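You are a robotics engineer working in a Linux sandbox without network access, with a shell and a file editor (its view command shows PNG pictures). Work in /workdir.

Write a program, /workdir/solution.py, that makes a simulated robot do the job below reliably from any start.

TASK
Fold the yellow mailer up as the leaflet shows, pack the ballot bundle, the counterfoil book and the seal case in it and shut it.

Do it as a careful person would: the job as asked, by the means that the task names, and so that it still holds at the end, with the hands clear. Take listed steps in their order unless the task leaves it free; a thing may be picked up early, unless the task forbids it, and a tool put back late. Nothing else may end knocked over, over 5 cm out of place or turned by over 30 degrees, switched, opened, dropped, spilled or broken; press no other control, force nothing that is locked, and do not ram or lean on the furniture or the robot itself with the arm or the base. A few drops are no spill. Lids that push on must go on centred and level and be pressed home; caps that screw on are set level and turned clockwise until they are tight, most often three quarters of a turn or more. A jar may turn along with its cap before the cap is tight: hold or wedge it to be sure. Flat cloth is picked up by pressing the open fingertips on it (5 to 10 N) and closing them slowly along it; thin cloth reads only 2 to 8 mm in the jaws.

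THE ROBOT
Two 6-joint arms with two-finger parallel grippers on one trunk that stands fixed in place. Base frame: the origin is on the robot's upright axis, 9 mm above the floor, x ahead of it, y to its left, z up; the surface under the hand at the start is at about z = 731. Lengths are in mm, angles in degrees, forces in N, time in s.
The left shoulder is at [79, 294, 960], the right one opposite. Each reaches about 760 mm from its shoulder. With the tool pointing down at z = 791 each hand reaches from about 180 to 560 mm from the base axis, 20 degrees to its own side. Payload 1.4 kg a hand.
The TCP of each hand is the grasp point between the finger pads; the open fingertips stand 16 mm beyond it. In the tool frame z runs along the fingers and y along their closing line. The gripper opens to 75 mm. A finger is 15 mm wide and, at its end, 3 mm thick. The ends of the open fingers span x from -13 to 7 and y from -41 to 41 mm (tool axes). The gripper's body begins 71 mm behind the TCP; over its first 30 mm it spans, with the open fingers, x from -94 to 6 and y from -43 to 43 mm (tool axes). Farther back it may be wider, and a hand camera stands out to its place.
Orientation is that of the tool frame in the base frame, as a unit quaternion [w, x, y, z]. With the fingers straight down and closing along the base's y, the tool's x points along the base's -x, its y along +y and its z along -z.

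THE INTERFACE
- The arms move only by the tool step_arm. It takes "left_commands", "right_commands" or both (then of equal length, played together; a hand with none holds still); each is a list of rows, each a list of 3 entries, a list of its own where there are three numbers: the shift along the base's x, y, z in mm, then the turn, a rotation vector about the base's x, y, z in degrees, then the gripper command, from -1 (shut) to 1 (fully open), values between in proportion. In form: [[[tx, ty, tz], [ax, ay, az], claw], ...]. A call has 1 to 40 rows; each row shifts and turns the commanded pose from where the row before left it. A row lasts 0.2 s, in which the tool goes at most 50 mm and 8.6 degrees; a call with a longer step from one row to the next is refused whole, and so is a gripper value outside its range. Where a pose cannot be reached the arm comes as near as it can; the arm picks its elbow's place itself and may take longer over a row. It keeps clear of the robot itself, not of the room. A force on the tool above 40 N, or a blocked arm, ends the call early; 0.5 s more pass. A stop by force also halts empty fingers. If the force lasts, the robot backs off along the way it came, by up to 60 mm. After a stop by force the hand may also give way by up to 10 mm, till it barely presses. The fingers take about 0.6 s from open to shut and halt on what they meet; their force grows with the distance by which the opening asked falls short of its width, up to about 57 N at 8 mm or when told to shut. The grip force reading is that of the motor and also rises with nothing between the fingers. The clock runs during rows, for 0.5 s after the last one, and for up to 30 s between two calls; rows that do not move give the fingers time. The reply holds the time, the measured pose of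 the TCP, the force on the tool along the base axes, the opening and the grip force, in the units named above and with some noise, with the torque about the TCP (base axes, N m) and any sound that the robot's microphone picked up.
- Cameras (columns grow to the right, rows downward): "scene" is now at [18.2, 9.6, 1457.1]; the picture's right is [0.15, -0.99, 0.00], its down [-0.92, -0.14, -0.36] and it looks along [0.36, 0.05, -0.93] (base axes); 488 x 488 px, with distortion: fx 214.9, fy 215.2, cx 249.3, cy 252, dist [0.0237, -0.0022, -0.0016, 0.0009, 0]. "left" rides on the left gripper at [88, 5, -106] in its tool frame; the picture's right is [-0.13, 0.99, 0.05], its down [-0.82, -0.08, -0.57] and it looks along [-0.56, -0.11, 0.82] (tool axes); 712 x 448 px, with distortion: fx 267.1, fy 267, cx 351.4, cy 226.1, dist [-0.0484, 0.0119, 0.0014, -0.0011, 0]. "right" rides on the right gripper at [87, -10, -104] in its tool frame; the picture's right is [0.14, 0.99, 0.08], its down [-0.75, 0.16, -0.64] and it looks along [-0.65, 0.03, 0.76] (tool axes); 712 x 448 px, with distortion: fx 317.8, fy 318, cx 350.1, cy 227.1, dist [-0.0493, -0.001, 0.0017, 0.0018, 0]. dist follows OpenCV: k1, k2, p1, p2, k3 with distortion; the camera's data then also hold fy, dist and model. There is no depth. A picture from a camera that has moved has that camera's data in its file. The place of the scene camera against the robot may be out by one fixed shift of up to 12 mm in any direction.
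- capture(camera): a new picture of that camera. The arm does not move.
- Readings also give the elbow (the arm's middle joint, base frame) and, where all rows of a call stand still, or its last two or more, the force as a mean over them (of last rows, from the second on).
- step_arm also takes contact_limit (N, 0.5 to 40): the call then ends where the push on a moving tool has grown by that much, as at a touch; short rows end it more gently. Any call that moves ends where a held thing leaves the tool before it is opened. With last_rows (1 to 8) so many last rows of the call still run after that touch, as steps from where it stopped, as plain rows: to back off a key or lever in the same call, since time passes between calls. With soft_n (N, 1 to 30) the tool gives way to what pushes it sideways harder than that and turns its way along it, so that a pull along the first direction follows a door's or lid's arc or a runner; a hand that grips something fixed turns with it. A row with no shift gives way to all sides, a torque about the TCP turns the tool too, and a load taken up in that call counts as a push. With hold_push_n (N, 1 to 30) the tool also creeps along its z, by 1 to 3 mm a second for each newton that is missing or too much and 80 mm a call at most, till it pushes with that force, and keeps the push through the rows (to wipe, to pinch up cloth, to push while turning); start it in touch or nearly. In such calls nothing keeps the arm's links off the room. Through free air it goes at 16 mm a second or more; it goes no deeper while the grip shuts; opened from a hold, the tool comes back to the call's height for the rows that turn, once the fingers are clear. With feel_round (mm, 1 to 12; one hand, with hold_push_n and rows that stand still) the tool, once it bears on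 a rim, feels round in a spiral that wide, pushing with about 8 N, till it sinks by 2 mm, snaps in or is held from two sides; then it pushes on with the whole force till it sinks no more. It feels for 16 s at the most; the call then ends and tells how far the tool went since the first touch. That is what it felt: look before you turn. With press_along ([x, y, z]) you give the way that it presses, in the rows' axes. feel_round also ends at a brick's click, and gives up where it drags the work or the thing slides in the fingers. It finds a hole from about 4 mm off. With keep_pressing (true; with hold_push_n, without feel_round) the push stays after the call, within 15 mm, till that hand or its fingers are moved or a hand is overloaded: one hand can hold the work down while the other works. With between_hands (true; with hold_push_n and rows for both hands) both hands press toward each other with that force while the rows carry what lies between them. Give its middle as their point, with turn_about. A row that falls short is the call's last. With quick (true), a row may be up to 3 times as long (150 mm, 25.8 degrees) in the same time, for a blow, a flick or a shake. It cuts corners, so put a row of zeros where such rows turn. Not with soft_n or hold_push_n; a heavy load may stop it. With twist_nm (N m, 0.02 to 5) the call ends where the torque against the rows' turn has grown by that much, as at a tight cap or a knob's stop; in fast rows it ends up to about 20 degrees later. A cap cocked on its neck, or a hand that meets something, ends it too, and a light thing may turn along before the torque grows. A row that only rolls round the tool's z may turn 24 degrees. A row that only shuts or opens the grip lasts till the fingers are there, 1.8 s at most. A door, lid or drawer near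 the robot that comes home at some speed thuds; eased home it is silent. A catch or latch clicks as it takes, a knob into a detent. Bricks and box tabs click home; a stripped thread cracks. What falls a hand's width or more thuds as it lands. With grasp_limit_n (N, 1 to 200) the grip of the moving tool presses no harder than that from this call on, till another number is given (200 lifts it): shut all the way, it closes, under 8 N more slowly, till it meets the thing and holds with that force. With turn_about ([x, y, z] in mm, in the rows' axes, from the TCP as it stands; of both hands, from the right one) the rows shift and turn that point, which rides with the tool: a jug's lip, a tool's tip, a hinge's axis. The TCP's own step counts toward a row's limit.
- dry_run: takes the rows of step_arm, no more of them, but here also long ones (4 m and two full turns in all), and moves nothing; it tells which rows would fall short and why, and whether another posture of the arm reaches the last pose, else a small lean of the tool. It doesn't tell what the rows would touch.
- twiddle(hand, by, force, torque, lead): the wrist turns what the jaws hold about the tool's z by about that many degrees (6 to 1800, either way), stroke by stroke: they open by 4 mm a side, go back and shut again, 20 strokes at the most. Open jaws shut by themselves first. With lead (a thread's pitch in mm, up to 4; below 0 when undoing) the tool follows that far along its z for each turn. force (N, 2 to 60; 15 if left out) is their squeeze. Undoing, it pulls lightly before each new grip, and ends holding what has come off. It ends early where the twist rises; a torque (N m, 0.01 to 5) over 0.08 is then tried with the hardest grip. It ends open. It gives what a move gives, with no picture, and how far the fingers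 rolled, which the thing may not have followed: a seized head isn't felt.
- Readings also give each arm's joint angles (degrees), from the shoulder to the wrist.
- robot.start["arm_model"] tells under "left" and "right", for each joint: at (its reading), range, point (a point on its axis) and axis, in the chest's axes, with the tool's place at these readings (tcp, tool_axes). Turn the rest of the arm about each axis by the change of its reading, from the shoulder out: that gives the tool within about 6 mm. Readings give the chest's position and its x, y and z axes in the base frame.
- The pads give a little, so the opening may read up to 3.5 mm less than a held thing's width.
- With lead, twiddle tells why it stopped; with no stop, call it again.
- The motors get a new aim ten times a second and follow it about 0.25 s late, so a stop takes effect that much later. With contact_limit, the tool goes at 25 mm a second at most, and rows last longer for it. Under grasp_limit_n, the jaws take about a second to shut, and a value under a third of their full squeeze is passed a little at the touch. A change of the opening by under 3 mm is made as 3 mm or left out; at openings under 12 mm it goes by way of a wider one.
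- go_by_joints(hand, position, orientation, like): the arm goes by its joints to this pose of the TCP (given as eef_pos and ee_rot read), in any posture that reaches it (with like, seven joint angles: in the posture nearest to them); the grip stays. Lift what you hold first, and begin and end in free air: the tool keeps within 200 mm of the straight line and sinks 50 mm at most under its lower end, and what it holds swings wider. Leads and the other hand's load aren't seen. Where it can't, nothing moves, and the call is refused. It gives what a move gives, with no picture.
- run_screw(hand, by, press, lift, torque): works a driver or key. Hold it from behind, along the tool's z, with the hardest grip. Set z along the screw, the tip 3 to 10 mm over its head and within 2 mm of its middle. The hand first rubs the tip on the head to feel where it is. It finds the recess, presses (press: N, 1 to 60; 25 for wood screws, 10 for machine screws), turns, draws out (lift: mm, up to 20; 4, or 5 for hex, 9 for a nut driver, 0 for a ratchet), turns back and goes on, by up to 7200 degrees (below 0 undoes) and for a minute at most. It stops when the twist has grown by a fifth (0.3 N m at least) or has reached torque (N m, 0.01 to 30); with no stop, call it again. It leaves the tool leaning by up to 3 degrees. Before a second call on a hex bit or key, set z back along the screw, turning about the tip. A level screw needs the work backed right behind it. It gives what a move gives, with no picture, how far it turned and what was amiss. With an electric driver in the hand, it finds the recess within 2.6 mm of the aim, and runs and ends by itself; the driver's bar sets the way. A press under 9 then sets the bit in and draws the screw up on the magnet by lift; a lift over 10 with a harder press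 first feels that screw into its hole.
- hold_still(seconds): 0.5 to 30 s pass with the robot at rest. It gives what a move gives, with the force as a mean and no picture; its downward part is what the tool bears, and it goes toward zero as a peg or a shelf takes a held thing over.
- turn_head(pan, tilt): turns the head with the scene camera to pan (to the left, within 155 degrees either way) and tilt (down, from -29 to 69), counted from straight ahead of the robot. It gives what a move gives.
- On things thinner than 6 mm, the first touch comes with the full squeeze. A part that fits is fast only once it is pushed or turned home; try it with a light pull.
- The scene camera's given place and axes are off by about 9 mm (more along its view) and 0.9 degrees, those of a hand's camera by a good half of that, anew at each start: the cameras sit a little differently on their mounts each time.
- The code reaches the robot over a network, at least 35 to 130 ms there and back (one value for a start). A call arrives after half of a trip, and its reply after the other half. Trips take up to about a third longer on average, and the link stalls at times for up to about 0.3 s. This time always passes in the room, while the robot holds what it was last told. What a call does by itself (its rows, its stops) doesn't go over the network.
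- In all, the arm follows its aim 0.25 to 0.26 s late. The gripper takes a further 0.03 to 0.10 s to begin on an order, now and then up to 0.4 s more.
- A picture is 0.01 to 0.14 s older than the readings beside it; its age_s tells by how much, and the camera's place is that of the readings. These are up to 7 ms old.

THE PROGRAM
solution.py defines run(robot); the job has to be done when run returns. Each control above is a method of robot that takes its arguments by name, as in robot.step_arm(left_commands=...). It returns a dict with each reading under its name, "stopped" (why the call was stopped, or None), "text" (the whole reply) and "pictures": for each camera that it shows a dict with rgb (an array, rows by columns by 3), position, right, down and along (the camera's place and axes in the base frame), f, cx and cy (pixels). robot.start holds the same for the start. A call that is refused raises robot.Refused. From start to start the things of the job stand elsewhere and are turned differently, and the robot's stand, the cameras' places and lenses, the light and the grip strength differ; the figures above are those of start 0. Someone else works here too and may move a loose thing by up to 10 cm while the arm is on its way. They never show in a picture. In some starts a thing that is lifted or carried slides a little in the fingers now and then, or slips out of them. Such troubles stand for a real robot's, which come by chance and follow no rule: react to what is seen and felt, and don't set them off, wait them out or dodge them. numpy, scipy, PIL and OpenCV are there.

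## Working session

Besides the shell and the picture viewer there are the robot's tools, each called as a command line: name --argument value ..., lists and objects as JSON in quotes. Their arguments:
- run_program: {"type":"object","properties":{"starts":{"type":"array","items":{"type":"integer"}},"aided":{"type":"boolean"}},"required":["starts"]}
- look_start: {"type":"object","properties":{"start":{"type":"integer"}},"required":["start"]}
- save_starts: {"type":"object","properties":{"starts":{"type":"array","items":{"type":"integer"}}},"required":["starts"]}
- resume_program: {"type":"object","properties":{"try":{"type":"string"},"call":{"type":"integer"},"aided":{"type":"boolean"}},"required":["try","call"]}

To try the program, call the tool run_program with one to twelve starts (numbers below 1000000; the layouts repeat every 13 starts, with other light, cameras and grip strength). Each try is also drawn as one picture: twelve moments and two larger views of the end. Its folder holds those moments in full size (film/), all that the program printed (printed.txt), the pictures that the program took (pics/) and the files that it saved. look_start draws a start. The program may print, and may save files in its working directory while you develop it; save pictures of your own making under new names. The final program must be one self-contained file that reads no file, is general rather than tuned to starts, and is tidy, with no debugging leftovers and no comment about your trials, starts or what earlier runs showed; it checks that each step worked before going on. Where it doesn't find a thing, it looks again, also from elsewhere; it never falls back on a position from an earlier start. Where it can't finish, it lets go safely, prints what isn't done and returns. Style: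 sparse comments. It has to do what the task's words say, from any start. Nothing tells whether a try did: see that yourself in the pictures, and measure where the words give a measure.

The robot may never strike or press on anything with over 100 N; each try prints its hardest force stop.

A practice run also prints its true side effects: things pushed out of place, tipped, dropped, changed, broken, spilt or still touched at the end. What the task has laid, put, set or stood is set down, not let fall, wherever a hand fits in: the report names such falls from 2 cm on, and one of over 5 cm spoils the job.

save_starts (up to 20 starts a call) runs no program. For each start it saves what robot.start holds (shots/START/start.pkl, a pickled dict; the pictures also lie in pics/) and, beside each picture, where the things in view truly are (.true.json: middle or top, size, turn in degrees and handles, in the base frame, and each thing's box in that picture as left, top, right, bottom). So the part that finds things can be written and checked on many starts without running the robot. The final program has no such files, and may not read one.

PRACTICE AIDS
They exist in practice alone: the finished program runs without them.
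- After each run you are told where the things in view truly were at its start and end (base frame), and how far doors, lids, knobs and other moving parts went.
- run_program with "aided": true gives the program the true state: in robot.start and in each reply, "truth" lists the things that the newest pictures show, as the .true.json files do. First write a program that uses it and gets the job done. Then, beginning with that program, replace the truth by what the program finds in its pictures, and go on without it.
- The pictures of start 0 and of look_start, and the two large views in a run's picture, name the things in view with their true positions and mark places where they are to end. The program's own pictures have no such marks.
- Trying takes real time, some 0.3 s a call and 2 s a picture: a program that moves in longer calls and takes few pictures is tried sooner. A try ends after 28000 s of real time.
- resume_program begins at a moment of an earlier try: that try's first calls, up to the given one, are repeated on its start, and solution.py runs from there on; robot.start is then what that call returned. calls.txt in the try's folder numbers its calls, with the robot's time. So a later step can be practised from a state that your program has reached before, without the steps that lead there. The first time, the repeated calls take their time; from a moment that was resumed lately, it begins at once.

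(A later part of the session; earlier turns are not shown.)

```bash
cd /workdir && cat src/job.py
```

```text
ERECT = {name: 90.0 * (name not in ("lid", "tuck") and "wing" not in name) for name in CREASES}
PIVOT = vec(60, 0, 0)


def under_lid(angle, v=106, r=150, push=(0, 0), hinge=66.5, behind=0):
    """The fingertip from the side behind the lid, which is turned like a page; push is across and along it."""
    out, normal = vec(cos(angle), 0, sin(angle)), vec(-sin(angle), 0, cos(angle))
    tip = vec(hinge, v, 0) + (r + 66.5 - hinge) * out - behind * normal
    dip, = lookup(tip[2], (5, 33), (55, 8)) if angle < 60 else lookup(angle, (60, 8), (90, 15), (165, 45))
    slant, = lookup(angle, (0, 20), (30, 15), (90, 12), (165, -10))
    way = vec(cos(dip) * sin(slant), -cos(dip) * cos(slant), -sin(dip))
    return pointing(tip, way, force=push[0] * normal - push[1] * out)


def behind_lid(angle, r, push=(0, 0)):
    return under_lid(angle, 65, r, push, behind=4)


def on_side_wall(u, z, lean=30, grip=0, push=0):
    return aim([u, 104.7, z], 0, lean, 0, grip, force=[0, 0, -push])


def rolling(angle):
    """One finger turns the inner wall down by this angle while the other backs the outer wall."""
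    v, z, tilt, lean, grip = lookup(angle, (20, 91, 124, 55, 27, 65), (50, 68, 112, 40, 27, 66), (75, 55, 93, 27, 27, 68),
                                    (90, 52, 79, 24, 27, 68), (110, 55, 60, 16, 28, 61), (135, 65, 41, 4, 30, 50),
                                    (160, 82, 28, -5, 33, 33), (180, 100, 24, -2, 33, 9))
    force = 3.5 * vec(0, -cos(angle), -sin(angle)) if angle < 100 else vec(0, 0, -1.5)
    return aim([8, v, z], tilt, lean, 0, grip, -1, force)


def side_creases(hand):
    return hand + " outer", hand + " top", hand + " inner"


def with_lid(step, angle):
    return step.within(about([66.5, 0, 72.8], [0, -angle, 0]))


def on_lid(angle, push=0, gap=2):
    return aim(with_lid(aim([66.5 + gap, 45, 158]), angle).tip, 43, 0, -70, force=[0, 0, -push])


class Job(Packer):
    """Folds the mailer, step by step."""

    def calibrate(self, frame, *aims):
        views = [self.scene]
        for step in aims:
            self.go(BOTH, step.but(grip=75), frame=frame, rest=1)
            views += self.capture(*SIDE)
        self.box.fit(views, (50, 40, 30, 20, 12, 8, 5, 3, 3), learn=True)
        return views

    def look_around(self):
        self.go(BOTH, ASIDE)
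        self.arms.reply = self.robot.turn_head(pan=0, tilt=62)
        self.box.search(*self.capture("scene"))
        self.box.fit([self.scene], (20, 12, 8))
        self.calibrate(pose([400, 0, self.table]), aim([-30, 230, 150], 30, 15), aim([-40, 150, 90], 30, 25, -90),
                       aim([-70, 130, 130], 10, 10, -30), aim([20, 190, 140], 55, -3, 88))
        self.go(BOTH, HOME)
        self.top, self.leaflet = map_table(self.scene, self.box.frame, self.box.fold)
        for name in reversed(ITEMS):
            self.locate(name)

    def refine(self):
        views = self.calibrate(self.box.frame, aim([-25, 140, 40], 8, 8), aim([0, 150, 90], 30, 25, -90),
                               aim([110, 160, 70], 55, 5, -35), aim([-30, 170, 70], 40, 10, 80))
        for hand in SIDE:
            self.box.fit_fingertips([view for view in views if view.camera == hand])
        self.survey()

    def station(self, x):
        """The most central pose at this distance in which the mailer keeps clear of the leaflet."""
        clear = distance(self.leaflet)
        frames = [pose([x, y, self.box.frame[2, 3]], rz(y / 15)) for y in sorted(range(-100, 101, 10), key=abs)]
        return max(frames, key=lambda frame: min(clear[shadow(frame, self.box.fold)].min(), 12))

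    def route(self, goal):
        """Poses through which the blank can be slid and turned to a goal."""
        start, clear = self.box.frame, distance(self.leaflet)

        def strokes(*stops):
            frames = []
            for A, B in zip(stops, stops[1:]):
                count = int(max(abs(heading(inv(A) @ B)) / 42, norm(B[:3, 3] - A[:3, 3]) / 170)) + 1
                frames += [blend(A @ pose(PIVOT), B @ pose(PIVOT), (k + 1) / count) @ pose(-PIVOT) for k in range(count)]
            return frames

        def turned_at(x, y):
            return strokes(start, *[pose([x, y, T[2, 3]], T[:3, :3]) @ pose(-PIVOT) for T in (start, goal)], goal)

        if abs(heading(inv(start) @ goal)) < 42:
            return strokes(start, goal)
        centres = sorted(((x, y) for x in (450, 430, 410) for y in range(-60, 121, 20)),
                         key=lambda c: np.hypot(c[0] - 450, c[1]))
        return turned_at(*max(centres, key=lambda c: min(values_at(clear, c), 305)))

    def stroke(self, goal):
        """Slides the blank under two fingertips."""
        start = self.box.frame
        middle = heading(blend(start, goal, 0.5))
        grab, span = (pose([-5, 0, 0]), 195) if abs(middle) < 20 else (pose([5, 0, 0], rz(-middle)), 120)
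        frames = start @ grab, goal @ grab
        fingers = {hand: max((aim([0, span, 0], 14, lean).of(hand) for lean in (10, 20, 0, 30, -10)), key=lambda a: min(
            ease(hand, *[a.but([0, 0, z]).within(T) for T in frames for z in (0, 70)]), 20)) for hand in SIDE}
        begin, end = ({hand: a.within(frame) for hand, a in fingers.items()} for frame in frames)
        way = {hand: end[hand].tip - begin[hand].tip for hand in SIDE}
        self.arms.move({hand: [a.but([0, 0, 80]), a.but([0, 0, 40])] for hand, a in begin.items()}, rest=1)
        if self.box.agreement(self.capture("left")[0], 15) < 0.5:
            raise Trouble("the mailer has moved")
        self.arms.move({hand: [a.but([0, 0, 10]), a.but([0, 0, 1], force=[0, 0, -7])] for hand, a in begin.items()}, mm=10)
        due = {hand: self.arms.at(hand)[:3, 3] + way[hand] for hand in SIDE}
        self.arms.move({hand: [a.but([0, 0, 1], force=3 * unit(way[hand]) - [0, 0, 7])] for hand, a in end.items()},
                       mm=8, deg=3)
        self.arms.move({hand: [a.but(np.clip(due[hand] - self.arms.at(hand)[:3, 3], -25, 25) * [1, 1, 0], force=a.force)]
                        for hand, a in self.arms.aim.items()}, mm=8)
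        self.arms.move({hand: [a.but([0, 0, 2]), a.but([0, 0, 70])] for hand, a in end.items()}, mm=15)
        self.box.frame = goal

    def is_at(self, x, leeway=1.0):
        off = inv(self.station(x)) @ self.box.frame
        return (abs(vec(*off[:2, 3], heading(off))) < leeway * vec(10, 14, 4)).all()

    def slide(self, x):
        self.attempt("slide the mailer", lambda: self.stroke(self.next_stroke(self.station(x))), lambda: self.is_at(x),
                     tries=20)

    def next_stroke(self, goal):
        frames = self.route(goal)
        step = inv(self.box.frame) @ frames[0]
        return frames[1 if len(frames) > 1 and norm(apply(step, PIVOT) - PIVOT) < 40 and abs(heading(step)) < 5 else 0]

    def clear_space(self):
        stops = [self.box.frame, *self.route(self.station(360)), self.station(405)]
        self.swept = np.any([shadow(blend(A, B, s), self.box.fold) for A, B in zip(stops, stops[1:])
                             for s in np.linspace(0, 1, 7)], 0)
        zones = [(-60, 60, 250, 400), (170, 300, 100, 325), (-60, 60, -300, -250)]
        self.elbowroom = cover([apply(self.station(x), [[a, c, 0], [b, c, 0], [b, d, 0], [a, d, 0]])
                                for (a, b, c, d), x in zip(zones, (395, 360, 405))])
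        taken, obstacles = distance(self.swept | self.elbowroom) < 4, standing(pose([410, 0, self.table]), ERECT)
        for name in sorted(ITEMS, key=lambda item: -abs(self.items[item][1, 3])):
            first = self.items[name]
            if values_at(taken, footprint(name, first)).any() or not best_grasp(first, obstacles):
                parked = []
                self.attempt(f"put the {name} aside", lambda: parked.append(self.park(name, obstacles)), lambda: parked,
                             tries=7)

    def pin(self, hand, spot, push, *approach):
        """Holds the mailer down with a fingertip."""
        self.go(hand, *[spot.but(shift) for shift in approach or [(0, 0, 70)]], spot.but([0, 0, 9]))
        self.go(hand, spot.but(force=[0, 0, -push]), mm=5, rest=1)
        self.glance(OTHER[hand])

    def lift_wing(self):
        """Bends the left wing up by its edge, so that a finger can get under the lid."""
        def at_edge(angle, push=6.0, lift=0.0):
            return aim([210, 96.7 + 64 * cos(angle), level + 64 * sin(angle)], 12, 20, 0, 20, 1,
                       rx(angle) @ [0, -push, lift])

        self.slide(360)
        self.pin("right", aim([180, 45, 1], 25, 20, 20), 9)
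        beside = aim([210, 171, -7], 12, 20, 0, 20, 1)
        self.go("left", beside.but([0, 4, 47]), beside.but([0, 1, 15]))
        self.go("left", beside, mm=4)
        level = self.miss("left")[2] - 7
        self.go("left", at_edge(0).but([0, 10, 0], force=[0, 0, -1.5]), at_edge(0, 2.5, -1.5), at_edge(0, 6.7, -1.5), mm=4)
        self.go("left", at_edge(0), at_edge(14, 6, 1.4), at_edge(28, 6, 2.1), at_edge(41, 5.5, 3), at_edge(55, 5, 3),
                mm=6, rest=1)
        self.leave("left", [0, 8, 1], [0, 16, 3], [0, 30, 5])
        self.leave("right", [0, 0, 60])

    def reach_under_lid(self):
        self.go("left", under_lid(1, 190).but([0, 0, 50]), under_lid(1, 180).but([0, 0, 10]))
        self.go("left", under_lid(1, 175), under_lid(1), mm=8)

    def crease_front(self):
        """Turns the whole blank about the front crease, after which the front wall stays a little raised."""
        self.slide(360)
        self.pin("right", pointing([-85, 10, 1], [0.1, -0.4, -1], [-0.3, 1, 0]), 12)
        self.reach_under_lid()
        self.go("left", *[under_lid(a, push=(1, 0), hinge=-66.5) for a in (4, 10, 20, 30, 45, 60, 70)], mm=15)
        self.go("left", *[under_lid(a, hinge=-66.5) for a in (45, 30, 15, 8, 4)],
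                *[under_lid(2, v) for v in (106, 130, 180)], under_lid(2, 190).but([0, 0, 50]), mm=20)
        self.leave("right", [0, 0, 80])

    def raise_front(self):
        def outside(angle, push=0):
            out, normal = vec(-cos(angle), 0, sin(angle)), vec(sin(angle), 0, cos(angle))
            r, gap, tilt, lean, rise = lookup(angle, (20, 67, 13, 30, 29, 50), (50, 62, 9, 30, 33, 25),
                                              (80, 58, 2, 30, 35, 0), (120, 60, 2, 30, 35, -40), (150, 60, 2, 25, 35, -80))
            return aim(vec(-66.5, 28, 0) + r * out - gap * normal, tilt, lean, -90, 36 if angle < 135 else 24, -1,
                       push * vec(cos(rise), 0, sin(rise)))

        self.slide(410)
        self.pin("right", aim([22, 50, 1], 35, 0, 0), 15, [-30, 100, 115], [-20, 0, 105])
        start = self.box.fold["front"]
        before = aim([-81 - 73 * cos(start), 28, 65 * sin(start)], 30, 18, -90, 36, -1)
        self.go("left", before.but([0, 50, 60]), before)
        push, = lookup(start, (30, 5.5), (60, 7.5))
        self.braced("left", outside(start), mm=8)
        self.braced("left", *[outside(a, push * min(a / 60, 1)) for a in (35, 50, 70, 95, 115, 130) if a > start],
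                    share=0.8, mm=8)
        if self.miss("left")[2] > -11:
            self.braced("left", outside(140, 8), outside(150, 13), outside(158, 17), share=0.5, mm=8, rest=7)
        self.braced("left", *[outside(a) for a in (135, 110, 85, 65)], mm=12)
        self.leave("left", [-10, 0, 60])
        self.leave("right", [-20, 0, 105], [-30, 100, 115])

    def crease_back(self):
        self.slide(360)
        self.pin("right", aim([15, 5, 1], 20, 8, -75), 12, [-30, 100, 115], [-20, 0, 105])
        self.reach_under_lid()
        self.braced("left", *[under_lid(a, push=(2, 0)) for a in (10, 20, 30, 45, 60, 75, 88)], mm=12)
        self.braced("left", *[under_lid(a) for a in (60, 45, 30, 20)], mm=20)
        self.leave("right", [0, 0, 50], [0, 170, 90])
        self.leave("left", [0, 90, 0])

    def raise_back(self):
        def on_wall(angle, r, push=0):
            tip = vec(66.5 + r * cos(angle) + 4 * sin(angle), 50, r * sin(angle) - 4 * cos(angle))
            return pointing(tip, [-0.05, -0.6, -1], [-1, 0.3, 0], [-0.3 * push, 0, -push])

        self.slide(360)
        self.pin("right", pointing([10, 190, 1], [0.2, -0.45, -1], [-1, 0.3, 0]), 14)
        start = self.box.fold["back"] - 9
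        self.go("left", under_lid(start, 200, 200), under_lid(start, 106, 200), behind_lid(start + 2, 200))
        self.go("left", *[behind_lid(angle, r, (1.5, 1.5)) for angle, r in (
            (45, 200), (60, 195), (75, 190), (90, 175), (105, 160), (120, 140), (128, 120)) if angle > start], mm=12)
        self.go("left", *[on_wall(a, 58, push) for a, push in ((132, 4), (142, 7), (152, 12), (158, 17))], mm=8, rest=5)
        self.go("left", on_wall(140, 58), on_wall(125, 65), behind_lid(110, 90), behind_lid(90, 100),
                behind_lid(70, 100), mm=12)
        self.leave("right", [-5, 20, 25], [-50, 60, 80])
        self.go("left", aim([120, 130, 100], 70, 20), aim([110, 200, 100], 60, 25))

    def fold_ears(self, hand):
        def behind(end, angle, push=0, r=45, up=0):
            out, normal = vec(-end * sin(angle), cos(angle), 0), vec(-end * cos(angle), -sin(angle), 0)
            z, *attitude = lookup(angle, (20, 13, 35, 25, 80), (100, 18, 43, -8, 75)) if end < 0 else lookup(
                angle, (0, 20, 50, 0, -45), (50, 22, 60, 5, -25), (90, 24, 62, 15, -5), (125, 28, 58, 30, 15),
                (160, 32, 53, 38, 35))
            overhang = up * cos(self.box.fold["front"]) * (end < 0)
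            return aim(vec(end * 69 - overhang, 105, z + up) + r * out - 6 * normal, *attitude - vec(0, 0.4 * overhang, 0),
                       force=push * normal)

        self.slide(408)
        self.pin(OTHER[hand], aim([0, 46, 1], 20, 8, -75), 15, [-35, 100, 115], [-25, 0, 105])
        for end, name in ((1, hand + " back ear"), (-1, hand + " front ear")):
            start = min(self.box.fold[name], 0) - 20
            way = [(-20, 110, 60), (start + 4, 85, 12)] if end > 0 else [(start + 8, 48, 70), (start, 48, 45)]
            if self.box.fold[name] < 80:
                self.go(hand, *[behind(end, angle, 0, r, up) for angle, r, up in way], behind(end, start))
                self.braced(hand, *[behind(end, a, 1.5) for a in (-15, 0, 20, 40, 60, 90)],
                            *[behind(end, a, 2.5) for a in (110, 130, 150, 168)], mm=8, rest=5)
                self.braced(hand, *[behind(end, a) for a in (140, 110, 80)], mm=12)
                self.leave(hand, [0, 70, 40])
        self.leave(OTHER[hand], [-25, 0, 105], [-35, 100, 115])

    def clamp(self, hand, grasp, approach, squeeze, thickness):
        """Holds the mailer by a wall."""
        self.go(hand, grasp.but(approach, 40), grasp.but(grip=40))
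        self.go(hand, grasp.but(), grasp_limit_n=squeeze, rest=3)
        if abs(self.arms.opening(hand) - thickness) > 0.55 * thickness:
            raise Trouble("the wall is not between the fingers")

    def press_lid_forward(self, hand, r):
        start = self.box.fold["back"] - 27
        self.go(hand, aim([100, 220, r], 60, 25), under_lid(start, 190, r), behind_lid(start, r))
        self.go(hand, behind_lid(78, r, (1, 0)), behind_lid(92, r, (1.5, 0)), mm=10)

    def release_lid(self, hand, r):
        self.go(hand, behind_lid(75, r), behind_lid(58, r), mm=8)
        self.go(hand, under_lid(55, 180, r), aim([100, 210, r], 60, 25), HOME)

    def reach_under_side(self, hand, z):
        self.go(hand, aim([-25, 285, z + 35], 57, 10), aim([-25, 280, z], 57, 10))
        self.go(hand, aim([-25, 235, z], 57, 10), mm=8)

    def roll_over(self, hand):
        """Raises a side wall with one finger and bends its inner half over the other finger."""
        def outside(angle):
            tilt, lean, grip = lookup(angle, (0, 57, 10, 0), (25, 75, 15, 0), (50, 75, 22, 0), (70, 75, 28, 31),
                                      (90, 65, 28, 62), (100, 60, 28, 62))
            return aim([0, 108.3 + 124 * cos(angle) + 3 * sin(angle), 124 * sin(angle)], tilt, lean, 0, grip, -1,
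                       1.5 * vec(0, -sin(angle), cos(angle)))

        if self.is_flat(hand):
            self.box.fold.update(zip(side_creases(hand), (8.0, 4.0, 3.0)))
            self.glance(*SIDE, creases=["back"])
            self.braced(hand, *[outside(a) for a in (10, 25, 40, 55, 70, 85, 95)], mm=10)
            self.braced(hand, *[rolling(a) for a in (30, 50, 75, 90, 105)], mm=8)
        else:
            way = [rolling(75).but().within(about([0, 108.3, 0], [-a, 0, 0])) for a in (48, 32, 16, -3)]
            self.go(hand, way[0].but([-20, 70, 25]), way[0])
            self.braced(hand, *way, *[rolling(a).within(pose([0, -4, 0])) for a in (90, 105)], mm=8)
        self.box.fold.update(zip(side_creases(hand), (90.0, 48.0, 57.0)))

    def is_flat(self, hand):
        return sum(self.box.fold[crease] for crease in side_creases(hand)) < 80

    def roll_in(self, hand):
        """While the first wall goes down, the other hand keeps the back wall upright."""
        if not self.box.fast:
            self.press_lid_forward(OTHER[hand], 130)
        self.go(hand, *[rolling(a) for a in (105, 122, 135, 148, 160, 170, 180)], mm=4, rest=2, grasp_limit_n=200)
        if not self.box.fast:
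            self.release_lid(OTHER[hand], 130)

    def seat(self, hand):
        """Leans on the rolled wall, squeezes its tabs over their slots and works them in till they click and are home."""
        def astride(grip, push=0, z=11):
            return on_side_wall(12, z, 33, grip).but(force=[0.13 * push, 0, -push])

        def knead(push, squeeze):
            self.go(hand, astride(15, push), astride(0, push), rest=4, grasp_limit_n=squeeze)
            self.go(hand, astride(15, push), rest=3)

        self.go(hand, astride(0, z=24), rest=3, grasp_limit_n=35)
        if self.arms.opening(hand) > 13 or norm(self.miss(hand)) > 15:
            raise Trouble("the inner wall has not gone down")
        self.go(hand, astride(15, z=24), rest=2)
        self.go(hand, astride(15), mm=3)
        if self.miss(hand)[2] > 9:
            raise Trouble("the hand does not get down on the wall")
        self.go(hand, astride(15, 13), rest=2)
        for push, squeeze in 2 * ((13, 40), (13, 12), (10, 45), (10, 12), (16, 55), (16, 12), (7, 25), (20, 55), (20, 14)):
            if self.arms.clicks < 2:
                knead(push, squeeze)
        if self.arms.clicks:
            for push in (14, 17, 20):
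                knead(push, 20)

    def latch(self, hand):
        with suppress(Trouble):
            self.roll_in(hand)
            self.seat(hand)
        if not self.arms.clicks:
            self.go(hand, self.here(hand).but(), *[rolling(a).but() for a in (170, 160, 135, 110, 90, 75)],
                    rolling(75).but().within(about([0, 108.3, 0], [-45, 0, 0])), mm=8)
            raise Trouble("the tabs do not click")
        self.box.fast |= {"front", "back"} if self.box.fast else set()
        self.box.fast |= {name for name in CREASES if hand in name and "wing" not in name}
        self.box.fold.update(dict.fromkeys(self.box.fast, 90.0), front=89.0, back=90.5)
        self.go(hand, on_side_wall(12, 19, 33, 15), on_side_wall(12, 19, 33, 30), on_side_wall(4, 45, 33, 30), mm=8)
        self.go(hand, on_side_wall(-32, 110, 33, 30), HOME)

    def first_side(self):
        def on_front_wall(angle, push=0, tipped=0):
            step = aim([-66.5, 65, 45], 30, 0, -90, force=[0, 0, -push])
            return step.within(about([66.5, 0, 0], [0, tipped, 0]) @ about([-66.5, 0, 0], [0, angle - 90, 0]))

        if self.is_flat("left"):
            self.slide(408)
        else:
            self.centre(1.5)
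        self.arms.clicks = 0
        self.clamp("right", on_front_wall(self.box.fold["front"]), [-5, 0, 60], 20, 3)
        self.go("right", on_front_wall(80, 6), on_front_wall(96, 8), on_front_wall(88, 8), mm=6)
        self.box.fold["front"] = 88.0
        self.press_lid_forward("left", 100)
        self.release_lid("left", 100)
        if self.is_flat("left"):
            self.go("right", on_front_wall(88), on_front_wall(88, -1, 6), on_front_wall(88, -1, 13), mm=6)
            self.reach_under_side("left", 4)
            self.go("right", on_front_wall(88), on_front_wall(88, 8), mm=6)
        self.roll_over("left")
        self.leave("right", [0, 0, 70], grip=40)
        self.latch("left")

    def tow(self, hand, grasp, approach, thickness):
        """Holds the mailer by a wall and draws it to its station."""
        self.clamp(hand, grasp, approach, 30, thickness)
        self.box.frame = self.station(410)
        self.go(hand, grasp, grasp.but(force=[0, 0, -4.5]), mm=8, deg=3, rest=1)
        self.glance(OTHER[hand], "scene")

    def hold_front_wall(self, hand):
        self.tow(hand, aim([-66.5, 55, 42], 35, 0, -90), [-10, 20, 63], 3)

    def hold_side_wall(self, hand):
        self.centre()
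        self.tow(hand, on_side_wall(-14, 44, 31), [-21, 0, 65], 9)

    def centre(self, leeway=2.2):
        if not self.is_at(410, leeway):
            hand = "left" if self.box.frame[1, 3] > 0 else "right"
            self.hold_front_wall(hand)
            self.leave(hand, [-15, 40, 50], [-30, 120, 70], grip=30)
            self.survey()

    def second_side(self):
        def holding(push, tipped=0):
            return hold.but(force=[0, 0, -push]).within(about([0, 110, 0], [-tipped, 0, 0]))

        self.hold_side_wall("left")
        self.arms.clicks, hold = 0, self.here("left")
        if self.is_flat("right"):
            self.go("left", holding(2, 4), holding(2, 8), mm=6, deg=3)
            self.reach_under_side("right", 20)
            self.go("left", holding(2), holding(5), mm=6, deg=3)
        self.roll_over("right")
        self.latch("right")
        self.leave("left", [-15, 0, 50], [-35, 0, 70], grip=30)

    def load(self, name):
        self.centre()
        self.pack(name)

    def fold_wing(self, hand):
        def around(angle, push=0, ahead=0):
            grip, = lookup(angle, (95, 70), (120, 54), (150, 32), (175, 11))
            return aim([66.5 - ahead - 47 * sin(angle) + 3 * cos(angle), 96.7 + 47 * cos(angle) + 2 * sin(angle), 138],
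                       55, -3, 88, grip, 1, [-0.7 * push * max(cos(angle), 0), -push * sin(angle), 0])

        if hand == "left":
            self.hold_side_wall("right")
        else:
            self.hold_front_wall("left")
        self.go(hand, around(-25).but([-50, 90, 0]), around(-25).but([0, 50, 0]), around(-25), grasp_limit_n=200)
        self.braced(hand, around(0), around(25, 1.2, 7), around(50, 2.4, 4),
                    *[around(a, 2.8) for a in (75, 95, 120, 150, 175)], mm=6, rest=8)
        self.go(hand, around(175).but(grip=60), rest=2)
        self.leave(hand, [-10, 80, 10], [-60, 170, 0])
        self.leave(OTHER[hand], [-15, 20, 50], [-35, 60, 75], grip=30)

    def crease_tuck(self):
        def pinching(lid, angle, grip=0, push=0):
            step = aim([66.5, 40, 236], 45, 0, -90, grip).within(about([66.5, 0, 202.2], [0, -angle, 0]))
            return with_lid(step, lid).but(force=[push, 0, 0])

        self.hold_front_wall("left")
        start = pinching(self.box.fold["lid"], self.box.fold["tuck"], 50)
        self.go("right", start.but([-60, 190, -20]), start.but([0, 110, 0]), start)
        self.go("right", start.but(grip=0), grasp_limit_n=200, rest=3)
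        self.braced("right", pinching(-3, 50, 0, 2), pinching(-12, 85, 0, 2.5), pinching(-24, 108, 0, 3), mm=8, rest=1)
        self.braced("right", pinching(-8, 70), pinching(0, 42), mm=8)
        self.go("right", pinching(0, 42, 30), rest=2)
        self.leave("right", [0, 85, 10], [-40, 190, 0])
        self.leave("left", [-15, 40, 50], [-30, 120, 70], grip=30)

    def span_tuck(self):
        """Bends the tuck far under and holds it so, with one finger on it and the other behind the lid."""
        def on_tuck(angle, lid=0):
            r, grip, push, *attitude = lookup(angle, (20, 54, 70, 0, 53, 9), (48, 55, 70, 0, 48, 5), (70, 54, 70, 2.2, 43, 0),
                                              (95, 51, 70, 3.6, 39, 0), (120, 49, 52, 3.5, 35, 0), (135, 48, 41, 3, 35, 0))
            tip = aim([66.5 - r * sin(angle) + 3 * cos(angle), 40, 202.2 + r * cos(angle) + 2 * sin(angle)])
            return aim(with_lid(tip, lid).tip, *attitude, -90, grip, -1, [0.25 * push * (angle > 90), 0, -push])

        self.centre(1.3)
        self.pin("left", aim([-52, 86, 73], 60, 0, -90), 6, [-10, 70, 50], [0, 0, 25])
        # On a steep tuck the fingertip slides, and the lid leans forward until it takes hold.
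        start = min(self.box.fold["tuck"], 80)
        leans = np.clip((68 - start) / 3, 0, 8) * vec(0, 0.8, 1, 0.6, 0.2) + self.box.fold["lid"] * vec(1, 1, 1, 0.7, 0.4)
        above = on_tuck(start - 20, leans[0]).but()
        self.go("right", above.but([-30, 170, -40]), above.but([0, 85, 0]), above, grasp_limit_n=200)
        self.braced("right", *map(on_tuck, np.linspace(start + 5, 95, 5), leans), on_tuck(120), on_tuck(135), mm=6, rest=1)
        self.leave("left", [0, 5, 18], [-10, 70, 40])
        self.box.fold["tuck"] = 135.0
        self.glance("left", "right", creases=["lid", "tuck"])
        if self.box.fold["tuck"] < 109 or self.miss("right")[2] > 16:
            raise Trouble("the tuck has slipped from the fingers")

    def lower_lid(self):
        """The right hand steers the tuck in behind the front wall, and the left takes the lid over."""
        def lowered(angle):
            step = with_lid(aim([47, 40, 169 + slid], 35, -10 * min(angle / 45, 1), -90, 41), angle)
            return step.but(force=[-0.6 * sin(2 * angle), 0, -3])

        slid = max(self.miss("right")[2], 0)
        self.box.fold.update(tuck=90.0, lid=90.0)
        self.go("right", *[lowered(angle) for angle in (15, 30, 45, 58, 70)], mm=6)
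        self.go("left", on_lid(70, gap=50).but([0, 100, 0]), on_lid(70, gap=30))
        self.go("left", on_lid(70, 3), mm=6)
        last = self.here("right")
        self.go("right", last.but(grip=last.grip + 4), last.but(-60 * last.T[:3, 2], last.grip + 10), mm=8)
        self.go("right", HOME)

    def shut(self):
        if self.box.fold["lid"] > 30:
            raise Trouble("the lid has sprung half open")
        self.box.fast |= {"left wing", "right wing"}
        self.span_tuck()
        self.lower_lid()
        self.go("left", on_lid(80, 4), on_lid(90, 4), on_lid(90, 10), mm=5, rest=2)
        self.go("left", on_lid(90), on_lid(90, gap=70), mm=8)

    def bend(self, act, least, *creases, also=(), tries=4):
        self.attempt("fold the " + " and the ".join(creases), act,
                     lambda: all(self.box.fold[crease] > least for crease in creases), *creases, *also, tries=tries)

    def steps(self):
        yield "find the things", self.look_around
        yield "clear a space", self.clear_space
        yield "lay the mailer straight", lambda: self.slide(360)
        yield "check the hands against the cameras", self.refine
        yield "lift a wing", lambda: self.bend(self.lift_wing, 8, "left wing", tries=10)
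        yield "crease the front wall", lambda: self.bend(self.crease_front, 13, "front")
        yield "raise the front wall", lambda: self.bend(self.raise_front, 70, "front", also=("left front ear", "right front ear"))
        yield "crease the back wall", lambda: self.bend(self.crease_back, 18, "back")
        yield "raise the back wall", lambda: self.bend(self.raise_back, 70, "back")
        for hand in ("right", "left"):
            yield f"fold the {hand} ears in", lambda h=hand: self.bend(
                lambda: self.fold_ears(h), 77, h + " back ear", h + " front ear", also=("front", "back"))
        for hand, act in (("left", self.first_side), ("right", self.second_side)):
            yield f"roll the {hand} wall in", lambda h=hand, a=act: self.attempt(
                f"latch the {h} wall", a, lambda: h + " inner" in self.box.fast, "front", "back", *side_creases(h))
        for name in ITEMS:
            yield f"pack the {name}", lambda n=name: self.attempt(
                f"pack the {n}", lambda: self.load(n), lambda: self.is_packed(n), tries=8)
        for hand in SIDE:
            yield f"fold the {hand} wing", lambda h=hand: self.bend(lambda: self.fold_wing(h), 87, h + " wing")
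        yield "fold the tuck", lambda: self.bend(self.crease_tuck, 28, "tuck")
        yield "shut the lid", lambda: self.attempt(
            "shut the lid", self.shut, lambda: self.box.fold["lid"] > 84 and self.quality > 0.88, "lid", "tuck")


def run(robot):
    job = Job(robot)
    steps = list(job.steps())
    for number, (_, step) in enumerate(steps):
        try:
            step()
        except (Trouble, robot.Refused) as trouble:
            job.let_go()
            print(f"Stopped: {trouble}. Not done:", ", ".join(what for what, _ in steps[number:]))
            return
```

```bash
cd /workdir && cat src/base.py src/pack.py src/arms.py
```

```text
BOTH = "both"
HOME = aim([375, 250, 875], 30, 15)
ASIDE = aim([300, 480, 980], grip=75)
ROOM = np.eye(4)


class Worker:
    """Moves and looks in the mailer's frame. Aims are given for the left hand and mirrored for the right."""

    def __init__(self, robot):
        self.robot, self.box, self.scene, self.quality = robot, Tracker(table=740), None, 0
        self.arms = Arms(robot, self.box)

    def go(self, hand, *aims, frame=None, **options):
        abreast = pose([np.clip(self.box.frame[0, 3] - 440, -65, 0), 0, 0])
        frames = [abreast if a in (HOME, ASIDE) else self.box.frame if frame is None else frame for a in aims]
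        self.arms.move({h: [a.of(h).within(T) for a, T in zip(aims, frames)] for h in SIDE if hand in (h, BOTH)},
                       **options)

    def braced(self, hand, *aims, share=1.0, **options):
        """Moves one hand while the other, which holds the mailer, pushes against it."""
        path, hold = [a.of(hand).within(self.box.frame) for a in aims], self.arms.aim[OTHER[hand]]
        against = [hold.but(force=[*-share * a.force[:2], hold.force[2]]) for a in path]
        self.arms.move({hand: path, OTHER[hand]: against}, **options)

    def here(self, hand):
        return self.arms.aim[hand].within(inv(self.box.frame)).of(hand)

    def miss(self, hand):
        """How far the fingertips are from their aim."""
        return (self.arms.at(hand)[:3, 3] - self.arms.aim[hand].tip) @ self.box.frame[:3, :3] * [1, SIDE[hand], 1]

    def leave(self, hand, *shifts, grip=None):
        start = self.here(hand)
        self.go(hand, start.but(), start.but(grip=grip), *[start.but(shift, grip) for shift in shifts], HOME, mm=25)

    def capture(self, *cameras):
        views = [View(c, self.robot.capture(camera=c)["pictures"][c], self.arms.reply) for c in cameras]
        for view in views:
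            view.settle(self.box.errors)
            if view.camera == "scene":
                self.scene = view
        return views

    def glance(self, *cameras, creases=()):
        if self.box.follow(self.capture(*cameras), creases) < 0.6:
            raise Trouble("the mailer has moved")

    def find(self, views, creases=()):
        """Finds the mailer near where it was or anywhere else, and tells whether it is there."""
        before = self.box.frame, dict(self.box.fold)
        self.quality = self.box.follow(views, creases)
        if self.quality < 0.8:
            nearby = self.quality, self.box.frame, self.box.fold
            self.box.frame, self.box.fold = before
            self.box.search(self.scene)
            afar = self.box.follow(views, creases), self.box.frame, self.box.fold
            self.quality, self.box.frame, self.box.fold = max(nearby, afar, key=lambda fit: fit[0])
        return self.quality > 0.6

    def survey(self, *creases):
        """Finds the mailer's pose and the angles of these creases, from farther off if need be."""
        for outlook in (HOME, ASIDE, HOME):
            self.go(BOTH, outlook, rest=1)
            self.arms.take_stock(*[hand for hand in SIDE if norm(self.miss(hand)) > 15])
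            if self.find(self.capture(*CAMERAS), creases) and outlook is HOME:
                return
        raise Trouble("the mailer is not to be seen")

    def let_go(self):
        """Takes the push off, opens the fingers and draws both hands back and up."""
        for shift in (0, 50, None):
            for hand in SIDE:
                now = Aim(self.arms.at(hand), np.clip(self.arms.opening(hand) + 15 * (shift == 0), 0, 75))
                rise = max(self.box.frame[2, 3] + 130 - now.tip[2], 0)
                way = vec(0, 30 * SIDE[hand], rise) if shift is None else -shift * now.T[:3, 2]
                with suppress(Trouble, self.robot.Refused):
                    self.arms.move({hand: [now.but(way)]}, mm=15, rest=1)

    def attempt(self, what, act, done, *creases, tries=4):
        """Repeats an action until its result is seen."""
        for _ in range(tries):
            if done():
                return
            try:
                act()
            except (Trouble, self.robot.Refused) as trouble:
                print(f"{what}: {trouble}")
                self.let_go()
            self.survey(*creases)
        if not done():
            raise Trouble(f"could not {what}")


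SHOULDER = {hand: vec(60, 300 * side) for hand, side in SIDE.items()}
PACKING_LEAN = 30


def ease(hand, *aims):
    """How far these aims keep from the joints' ends and from the robot's trunk."""
    margins = []
    for step in aims:
        q, margin = step.joints(hand)
        x, _, z, radius = np.vstack(bulk(q, SIDE[hand], step.grip))[:-14].T
        margins += [margin, np.min(np.hypot(np.maximum(x - 152, 0), np.maximum(abs(z - 825) - 25, 0)) - radius)]
    return min(margins)


def standing(frame, angles):
    """Points on the edges of all that stands up from the table."""
    places = folded(frame, angles)[RIM[:, 0].astype(int)]
    points = dot(places[:, :3, :3], RIM[:, None, 1:4]) + places[:, :3, 3]
    return points[points[:, 2] > frame[2, 3] + 8]


def room(hand, step, points):
    balls = np.vstack(bulk(step.joints(hand)[0], SIDE[hand], step.grip))[:-14]
    return np.min(norm(points[:, None] - balls[:, :3]) - balls[:, 3], initial=100)


def footprint(name, place):
    return apply(place, vec([1, 1, 0], [1, 0, 0], [1, -1, 0], [0, -1, 0], [-1, -1, 0], [-1, 0, 0], [-1, 1, 0],
                            [0, 1, 0]) * [*ITEMS[name] / 2, 0])


def values_at(cells, points):
    return cells[tuple(np.clip(cell_of(points), 0, np.array(cells.shape) - 1).T)]


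def facing(hand, point):
    """A pose at this point that looks away from a hand's shoulder."""
    return pose(point, rz(atan(*(point[:2] - SHOULDER[hand])[::-1])))


def grasp_at(place, lean, grip=75):
    """A grasp at an item's middle or, with the hand stretched far out, at its nearer end."""
    return aim([-3 - 4.5 * max(lean - 42, 0), 0, 5], 0, lean, 0, grip).within(place)


def best_grasp(place, obstacles, leans=(PACKING_LEAN,), grip=75):
    """Hand, item pose as that hand takes it, and lean of a grasp across an item's width."""
    for lean in leans:
        for hand in sorted(SIDE, key=lambda h: -SIDE[h] * place[1, 3])[:2 if abs(place[1, 3]) < 110 else 1]:
            options = []
            for turned in (place, place @ pose(R=rz(180))):
                path = [grasp_at(turned, lean, grip).but([0, 0, z]) for z in (0, 50, 100)]
                options.append((min(ease(hand, *path), *(room(hand, step, obstacles) + 5 for step in path)), turned))
            margin, turned = max(options, key=lambda option: option[0])
            if margin > 7:
                return hand, turned, lean
    return None


class Packer(Worker):
    """Handles the three items."""

    def __init__(self, robot):
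        super().__init__(robot)
        self.items, self.laid, self.packed, self.gap_made = {}, set(), {}, False
        self.top = self.leaflet = self.swept = self.elbowroom = self.carried = None

    @property
    def table(self):
        return self.box.frame[2, 3] - 1.5

    def obstacles(self):
        return standing(self.box.frame, self.box.fold)

    def others(self, name):
        """The cells under the other items on the table."""
        return cover([footprint(other, place) for other, place in self.items.items() if other not in (name, *self.packed)])

    def spot(self, view, name, least, within=2000):
        """Looks for an item in one view, up to some distance from where it was last."""
        off = norm(GRID - self.items[name][:2, 3]) if name in self.items else np.full(self.top.shape, 100)
        where = (off < within) & (distance(self.top) < 14) & (distance(self.leaflet) > 20) & (distance(self.others(name)) > 8)
        favour = 0.16 * (off < 15) - 0.16 * (distance(~self.top) < 6)
        place, clarity = find_item(view, name, self.table, where, ~shadow(self.box.frame, self.box.fold), favour)
        if clarity < least or view.sees(footprint(name, place) + [0, 0, 16]).mean() < (0.6 if view.camera in SIDE else 1):
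            return False
        self.items[name] = place
        return True

    def locate(self, name):
        if self.spot(self.scene, name, 0.42, 160):
            return
        for outlook, least in ((ASIDE, 0.32), (aim([380, 330, 960], 0, 15), 0.32), (aim([330, 170, 960], 0, 10, 60), 0.32),
                               (ASIDE, 0.22)):
            self.go(BOTH, outlook, frame=ROOM, rest=1)
            if any(self.spot(self.capture(camera)[0], name, least) for camera in CAMERAS[::-1]):
                return self.go(BOTH, HOME)
        raise Trouble(f"the {name} is not to be seen")

    def travel(self, hand, *aims, **options):
        """Takes a hand to the first aim by way of a point beside the mailer, and on through the others."""
        start = self.arms.aim[hand]
        a, b = ((step.tip - self.box.frame[:3, 3] - [50, 0, 0]) * [1, SIDE[hand], 1] for step in (start, aims[0]))
        if a[0] * b[0] < 0 and self.box.fold["back"] > 45:
            share = a[0] / (a[0] - b[0])
            outward = max(300 - a[1] - share * (b[1] - a[1]), 0) * SIDE[hand]
            aims = start.toward(aims[0], share).but([0, outward, 0]), *aims
        self.arms.move({hand: aims}, **options)

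    def sweep(self, name):
        """Pushes an item that cannot be grasped toward easy reach, or as nearly that way as a finger can."""
        place, obstacles = self.items[name], self.obstacles()
        hand = "left" if place[1, 3] > 0 else "right"
        toward = unit(vec(430, 350 * SIDE[hand], place[2, 3]) - place[:3, 3])
        attitudes = [(tilt, lean) for lean in (20, 35, 5, 46, -10) for tilt in (0, -25 * SIDE[hand])] + [(0, 57, 90)]
        for turn, attitude in product((0, 30, -30, 60, -60, 90, -90), attitudes):
            way = rz(turn) @ toward
            spot = place[:3, 3] - way * (abs(way @ place[:3, :2]) @ ITEMS[name] / 2 + 20)
            start = aim([0, 0, 7], *attitude).within(facing(hand, spot))
            path = [start.but(along * way + [0, 0, up]) for along, up in ((0, 70), (0, 20), (0, 0), (95, 0), (85, 5), (85, 80))]
            if min(ease(hand, *path), *(room(hand, step, obstacles) for step in path)) > 5:
                self.travel(hand, *path[:2])
                self.arms.move({hand: path[2:]}, mm=10)
                return self.travel(hand, HOME.of(hand))
        raise Trouble(f"the {name} is out of reach")

    def pick(self, name, hand, place, lean, grip=75):
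        """Lifts an item after a last look at it from close by."""
        for _ in range(3):
            grasp = grasp_at(place, lean, grip)
            self.travel(hand, grasp.but([0, 0, 110]), grasp.but([0, 0, 55]), rest=1)
            if not self.spot(self.capture(hand)[0], name, 0.3, 130):
                raise Trouble(f"the {name} is not under the hand")
            seen = max((self.items[name] @ pose(R=rz(turn)) for turn in (0, 180)), key=lambda T: T[:3, 0] @ place[:3, 0])
            moved, place = inv(place) @ seen, seen
            if norm(moved[:3, 3]) < 25 and abs(heading(moved)) < 12:
                # The hand's camera looks along the item and is no surer of that direction than the head's.
                place = place @ pose([-moved[0, 3] / 2, 0, 0])
                break
            if best_grasp(place, self.obstacles(), [lean], grip) is None or ease(hand, grasp_at(place, lean)) < 7:
                raise Trouble(f"the {name} has moved")
        grasp = grasp_at(place, lean, grip)
        self.arms.move({hand: [grasp.but([0, 0, 30])]}, mm=12, rest=1)
        grasp = grasp.but((grasp.tip - self.arms.at(hand)[:3, 3]) * [0.7, 0.7, 0])
        self.arms.move({hand: [grasp.but([0, 0, 20]), grasp]}, mm=8)
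        self.arms.move({hand: [grasp.but(grip=0)]}, rest=5, grasp_limit_n=18)
        self.check_held(name, hand)
        self.carried = name, hand, place, lean
        self.arms.move({hand: [grasp.but([0, 0, 100], 0)]}, mm=20)
        self.check_held(name, hand)

    def check_held(self, name, hand):
        if abs(self.arms.opening(hand) - ITEMS[name][1]) > 4:
            raise Trouble(f"the {name} is not in the hand")

    def put(self, name, hand, place, lean):
        grasp, free = grasp_at(place, lean, 0), ITEMS[name][1] + 4
        self.arms.move({hand: [grasp.but([0, 0, 35])]}, mm=20, rest=1)
        self.check_held(name, hand)
        grasp = grasp.but((grasp.tip - self.arms.at(hand)[:3, 3]) * [0.7, 0.7, 0])
        self.arms.move({hand: [grasp.but([0, 0, -1])]}, mm=8, rest=1)
        self.arms.move({hand: [grasp.but([0, 0, -1], free)]}, rest=3)
        self.arms.move({hand: [grasp.but([0, 0, z], free) for z in (8, 16, 25, 100)]})
        self.items[name], self.carried = place, None

    def let_go(self):
        """An item that is still in the hand is first put back."""
        if self.carried:
            (name, hand, place, lean), self.carried = self.carried, None
            with suppress(Trouble, self.robot.Refused):
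                self.check_held(name, hand)
                now, above = self.arms.aim[hand], grasp_at(place, lean, 0).but([0, 0, 100])
                self.arms.move({hand: [now.but([0, 0, above.tip[2] - now.tip[2]], 0)]}, mm=20)
                self.travel(hand, above, mm=20)
                self.put(name, hand, place, lean)
        super().let_go()

    def handy(self, name, grip=75):
        """A grasp for an item, which is pushed to where there is one."""
        for _ in range(4):
            self.locate(name)
            grasp = best_grasp(self.items[name], self.obstacles(), (PACKING_LEAN, 15, 0, 42, -15, 47), grip)
            if grasp:
                return grasp
            self.sweep(name)
            self.survey()
        raise Trouble(f"the {name} cannot be grasped")

    def parking(self, name, hand, lean, obstacles):
        """A place on the bare table, out of the way of the work, from which an item can be packed."""
        free = (distance(self.others(name)) > 28) & (distance(self.leaflet) > 40) & (distance(~self.top) > 6)
        free &= distance(self.swept | shadow(self.box.frame, self.box.fold)) > 15
        places = [facing(hand, vec(*p, self.table)) for p in GRID[::3, ::3][free[::3, ::3]]]
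        places = [place for place in places if values_at(free, footprint(name, place)).all()]
        crowding = distance(distance(self.elbowroom) > 10) + np.maximum(30 - distance(~self.top), 0) / 3

        def cost(place):
            return norm(place[:3, 3] - self.items[name][:3, 3]) + 30 * values_at(crowding, footprint(name, place)).max()

        for place in sorted(places, key=cost):
            paths = [grasp_at(place, a).but([0, 0, z]) for a in (lean, PACKING_LEAN) for z in (0, 100)]
            if all(ease(hand, step) > 12 and room(hand, step, obstacles) > 15 for step in paths):
                return place
        raise Trouble(f"there is no room for the {name}")

    def park(self, name, obstacles):
        hand, place, lean = self.handy(name)
        goal = self.parking(name, hand, lean, obstacles)
        self.pick(name, hand, place, lean)
        self.travel(hand, grasp_at(goal, lean, 0).but([0, 0, 50]), mm=20)
        self.put(name, hand, goal, lean)
        self.travel(hand, HOME.of(hand))

    def in_box(self, name):
        """An item's pose in the mailer, if it lies there."""
        place = inv(self.box.frame) @ self.items[name]
        return place if abs(place[0, 3]) < 64 and abs(place[1, 3]) < 100 else None

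    def is_packed(self, name):
        """An item that fell in or lies askew counts only if it cannot be taken up and laid anew."""
        self.locate(name)
        place = self.in_box(name)
        if place is None:
            return False
        neat = name in self.laid and (abs(footprint(name, place)[:, :2] - [6, 0]) < [60, 90]).all()
        if neat or not best_grasp(self.items[name], self.obstacles(), grip=ITEMS[name][1] + 12):
            self.packed[name] = place[1, 3]
        return name in self.packed

    def pack(self, name):
        """The first two items go to either side, and the last between them."""
        self.laid.discard(name)
        others, inside = list(self.packed.values()), self.in_box(name) is not None
        hand, place, lean = self.handy(name, ITEMS[name][1] + 12 if inside else 75)
        if lean != PACKING_LEAN:
            return self.park(name, self.obstacles())
        middle = -sum(np.sign(v) * ITEMS[other][1] for other, v in self.packed.items()) / 2 * (len(others) > 1)
        v = max((38 * SIDE[hand], -38 * SIDE[hand], middle), key=lambda v: min((abs(v - w) for w in others), default=0))
        if v == middle and not (inside or self.gap_made):
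            self.spread(hand, middle)
        self.pick(name, hand, place, lean, ITEMS[name][1] + 12 if inside else 75)
        over = grasp_at(pose([-20, v * SIDE[hand], 105]), lean, 0)
        if not inside:
            self.travel(hand, over.but([0, 250, 0]).of(hand).within(self.box.frame), mm=20, rest=1)
        self.check_held(name, hand)
        before = self.box.frame
        if not self.find(self.capture(OTHER[hand], "scene")) or norm(self.box.frame[:3, 3] - before[:3, 3]) > 30:
            raise Trouble("the mailer has moved")
        self.go(hand, over.but([0, 60, 0]), over.but([15, 0, -5]), mm=20)
        self.check_held(name, hand)
        self.put(name, hand, self.box.frame @ pose([3, v, 1.5]), lean)
        self.laid.add(name)
        self.go(hand, over, HOME)

    def spread(self, hand, v):
        """Opens the fingers between the first two items to make room for the third."""
        middle = aim([12, v * SIDE[hand], 7], 0, 35)
        self.go(hand, middle.but([-27, 0, 110]), middle.but([0, 0, 50]))
        self.go(hand, middle, mm=8)
        self.go(hand, *[middle.but(grip=grip) for grip in range(16, 52, 5)], rest=1)
        self.gap_made = True
        self.go(hand, middle.but(grip=45), middle.but([0, 0, 50], 45), middle.but([-27, 0, 110]), HOME)


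OTHER = {"left": "right", "right": "left"}
TIP = vec(-1, 0, 15.5)
JOINT_LAG = vec(0.25, 0.9, 0.55, 0.3, 0.37, 0.35)
JOINT_STIFFNESS = vec(80, 80, 80, 10, 10, 10)


class Trouble(Exception):
    """A step cannot go on as planned."""


class Aim:
    """Pose of the point between the fingertips, the opening, and the force to put on what they touch."""

    def __init__(self, T, grip=0.0, force=(0, 0, 0)):
        self.T, self.tip, self.grip, self.force = T, T[:3, 3], grip, np.asarray(force, float)

    def within(self, frame):
        return Aim(frame @ self.T, self.grip, frame[:3, :3] @ self.force)

    def of(self, hand):
        return Aim(mirrored(self.T, SIDE[hand]), self.grip, self.force * [1, SIDE[hand], 1])

    def but(self, shift=(0, 0, 0), grip=None, force=(0, 0, 0)):
        return Aim(pose(shift) @ self.T, self.grip if grip is None else grip, force)

    def toward(self, goal, s):
        return Aim(blend(self.T, goal.T, s), self.grip + s * (goal.grip - self.grip),
                   self.force + s * (goal.force - self.force))

    def joints(self, hand):
        return inverse(self.T @ pose(-TIP), SIDE[hand])

    def nearest_joints(self, hand):
        """Near the joints' ends the fingertips keep their place and the hand gives up some of its attitude."""
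        low, high = (LIMITS + [2, -2]).T + [[0, 0, 22, 0, 0, 0], [0] * 6]
        q = np.clip(self.joints(hand)[0], low, high)
        for _ in range(6):
            tip = apply(forward(q, SIDE[hand]), TIP)
            if norm(self.tip - tip) < 0.2:
                break
            J = jacobian(q, SIDE[hand], tip) * ((low < q) & (q < high)) * [1, 1, 1, 1, 0, 0]
            q = np.clip(q + np.degrees(J.T @ np.linalg.solve(J @ J.T + 400 * np.eye(3), self.tip - tip)), low, high)
        return q


def aim(tip, tilt=0, lean=0, spin=0, grip=0.0, finger=0, force=(0, 0, 0)):
    """An aim for the left hand, tilted outward and leant toward the robot; finger puts one fingertip at tip."""
    R = rx(-tilt) @ ry(-lean) @ rz(spin) @ DOWN
    return Aim(pose(tip - R[:, 1] * finger * grip / 2, R), grip, force)


def pointing(tip, way, camera=(-1, 0, 0), force=(0, 0, 0)):
    z = unit(way)
    x = unit(camera - np.dot(camera, z) * z)
    return Aim(pose(tip, np.array([x, np.cross(z, x), z]).T), 0.0, force)


class Arms:
    """Leads the fingertips through aims, making up for the joints' offsets, lag and softness."""

    def __init__(self, robot, tracker):
        self.robot, self.tracker, self.reply, self.clicks = robot, tracker, robot.start, 0
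        self.trend, self.sag = ({hand: np.zeros(6) for hand in SIDE} for _ in range(2))
        self.command, self.aim = {}, {}
        self.take_stock(*SIDE)

    def take_stock(self, *hands):
        for hand in hands:
            self.command[hand] = reading(self.reply, hand)
            self.aim[hand] = Aim(self.at(hand), np.clip(self.opening(hand), 0, 75))

    def opening(self, hand):
        return self.reply[hand + "_opening"]

    def at(self, hand):
        errors, q = self.tracker.errors[hand], inverse(reading(self.reply, hand), SIDE[hand])[0]
        return pose(errors[12:]) @ forward(q + errors[:6], SIDE[hand]) @ pose(TIP)

    def rows(self, paths, mm, deg, rest):
        steps = {hand: [self.aim[hand]] for hand in paths}
        for goals in zip(*paths.values()):
            legs = [(steps[hand], steps[hand][-1], goal) for hand, goal in zip(paths, goals)]
            count = max(max(norm(b.tip - a.tip) / mm, norm(rotvec(b.T[:3, :3] @ a.T[:3, :3].T)) / deg,
                            norm(b.force - a.force) / 2, abs(b.grip - a.grip) / 25, 1) for _, a, b in legs)
            for path, a, b in legs:
                path += [a.toward(b, s) for s in np.linspace(0, 1, int(np.ceil(count)) + 1)[1:]]
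        return {hand: path + path[-1:] * rest for hand, path in steps.items()}

    def commands(self, hand, path):
        """The pose to command for each aim, and how far beyond the aim it lies."""
        poses = [self.command[hand]]
        strain = [norm(poses[0][:3, 3] - self.reply[hand + "_eef_pos"])]
        joints = [step.but(-self.tracker.errors[hand][12:]).nearest_joints(hand) for step in path]
        for before, q, step in zip(joints, joints[1:], path[1:]):
            J = jacobian(q, SIDE[hand], step.tip)
            give = J.T @ step.force / 1000 / JOINT_STIFFNESS
            give /= max(1, norm(J @ give) / 80)
            self.trend[hand] = np.clip(self.trend[hand] + (q - before) / 0.25, -1, 1)
            lead = JOINT_LAG * self.trend[hand] - self.sag[hand] + np.degrees(give)
            q = np.clip(q - self.tracker.errors[hand][:6] + lead, *(LIMITS + [1, -1]).T)
            poses.append(forward(q, SIDE[hand]))
            strain.append(norm(J @ give))
        return poses, strain

    def move(self, paths, mm=30, deg=6, rest=0, **options):
        steps = self.rows(paths, mm, deg, rest)
        total = max(map(len, steps.values())) - 1
        poses, strain = {hand: [self.command[hand]] * (total + 1) for hand in SIDE}, {}
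        for hand in SIDE:
            if hand in paths:
                poses[hand], strain[hand] = self.commands(hand, steps[hand])
            else:
                steps[hand] = [self.aim[hand]] * (total + 1)
        moving, end = list(paths), 0
        for _ in range(total + 5):
            # The robot takes a quickly growing strain for a blocked arm, so it is built up over several calls.
            begin, end = end, end + 1
            while end < min(begin + 40, total) and all(s[end + 1] < max(42, s[begin] + 20) for s in strain.values()):
                end += 1
            rows = {}
            for hand in moving:
                way = [self.command[hand]] + poses[hand][begin + 1:end + 1]
                rows[hand + "_commands"] = [
                    [(B[:3, 3] - A[:3, 3]).tolist(), rotvec(B[:3, :3] @ A[:3, :3].T).tolist(), step.grip / 37.5 - 1]
                    for A, B, step in zip(way, way[1:], steps[hand][begin + 1:])]
            self.reply = self.robot.step_arm(quick=True, **rows, **options)
            text, moving, options = self.reply["text"], list(paths), {}
            self.clicks += sum(line.count("click") for line in text.splitlines() if line.startswith("heard"))
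            if self.reply["stopped"]:
                self.take_stock(*SIDE)
                row = re.search(r"stopped in row (\d+).*left the tool", text)
                if not row:
                    raise Trouble(self.reply["stopped"])
                moving, end = list(SIDE), begin + int(row[1]) - 1
                continue
            short = dict(re.findall(r"(left|right) hand out of reach.*?row (\d+)", text))
            end = min([end] + [begin + int(row) for row in short.values()])
            self.command = {hand: poses[hand][end] for hand in SIDE}
            self.aim = {hand: steps[hand][end] for hand in SIDE}
            if short:
                self.take_stock(*short)
                raise Trouble("a pose is out of reach")
            if end == total:
                return self.learn_sag(paths)
        raise Trouble("the move keeps being stopped")

    def learn_sag(self, paths):
        for hand, path in paths.items():
            miss = Aim(self.at(hand)).joints(hand)[0] - path[-1].joints(hand)[0]
            if not any(step.force.any() for step in path) and abs(miss).max() < 2:
                self.sag[hand] += 0.1 * miss
```

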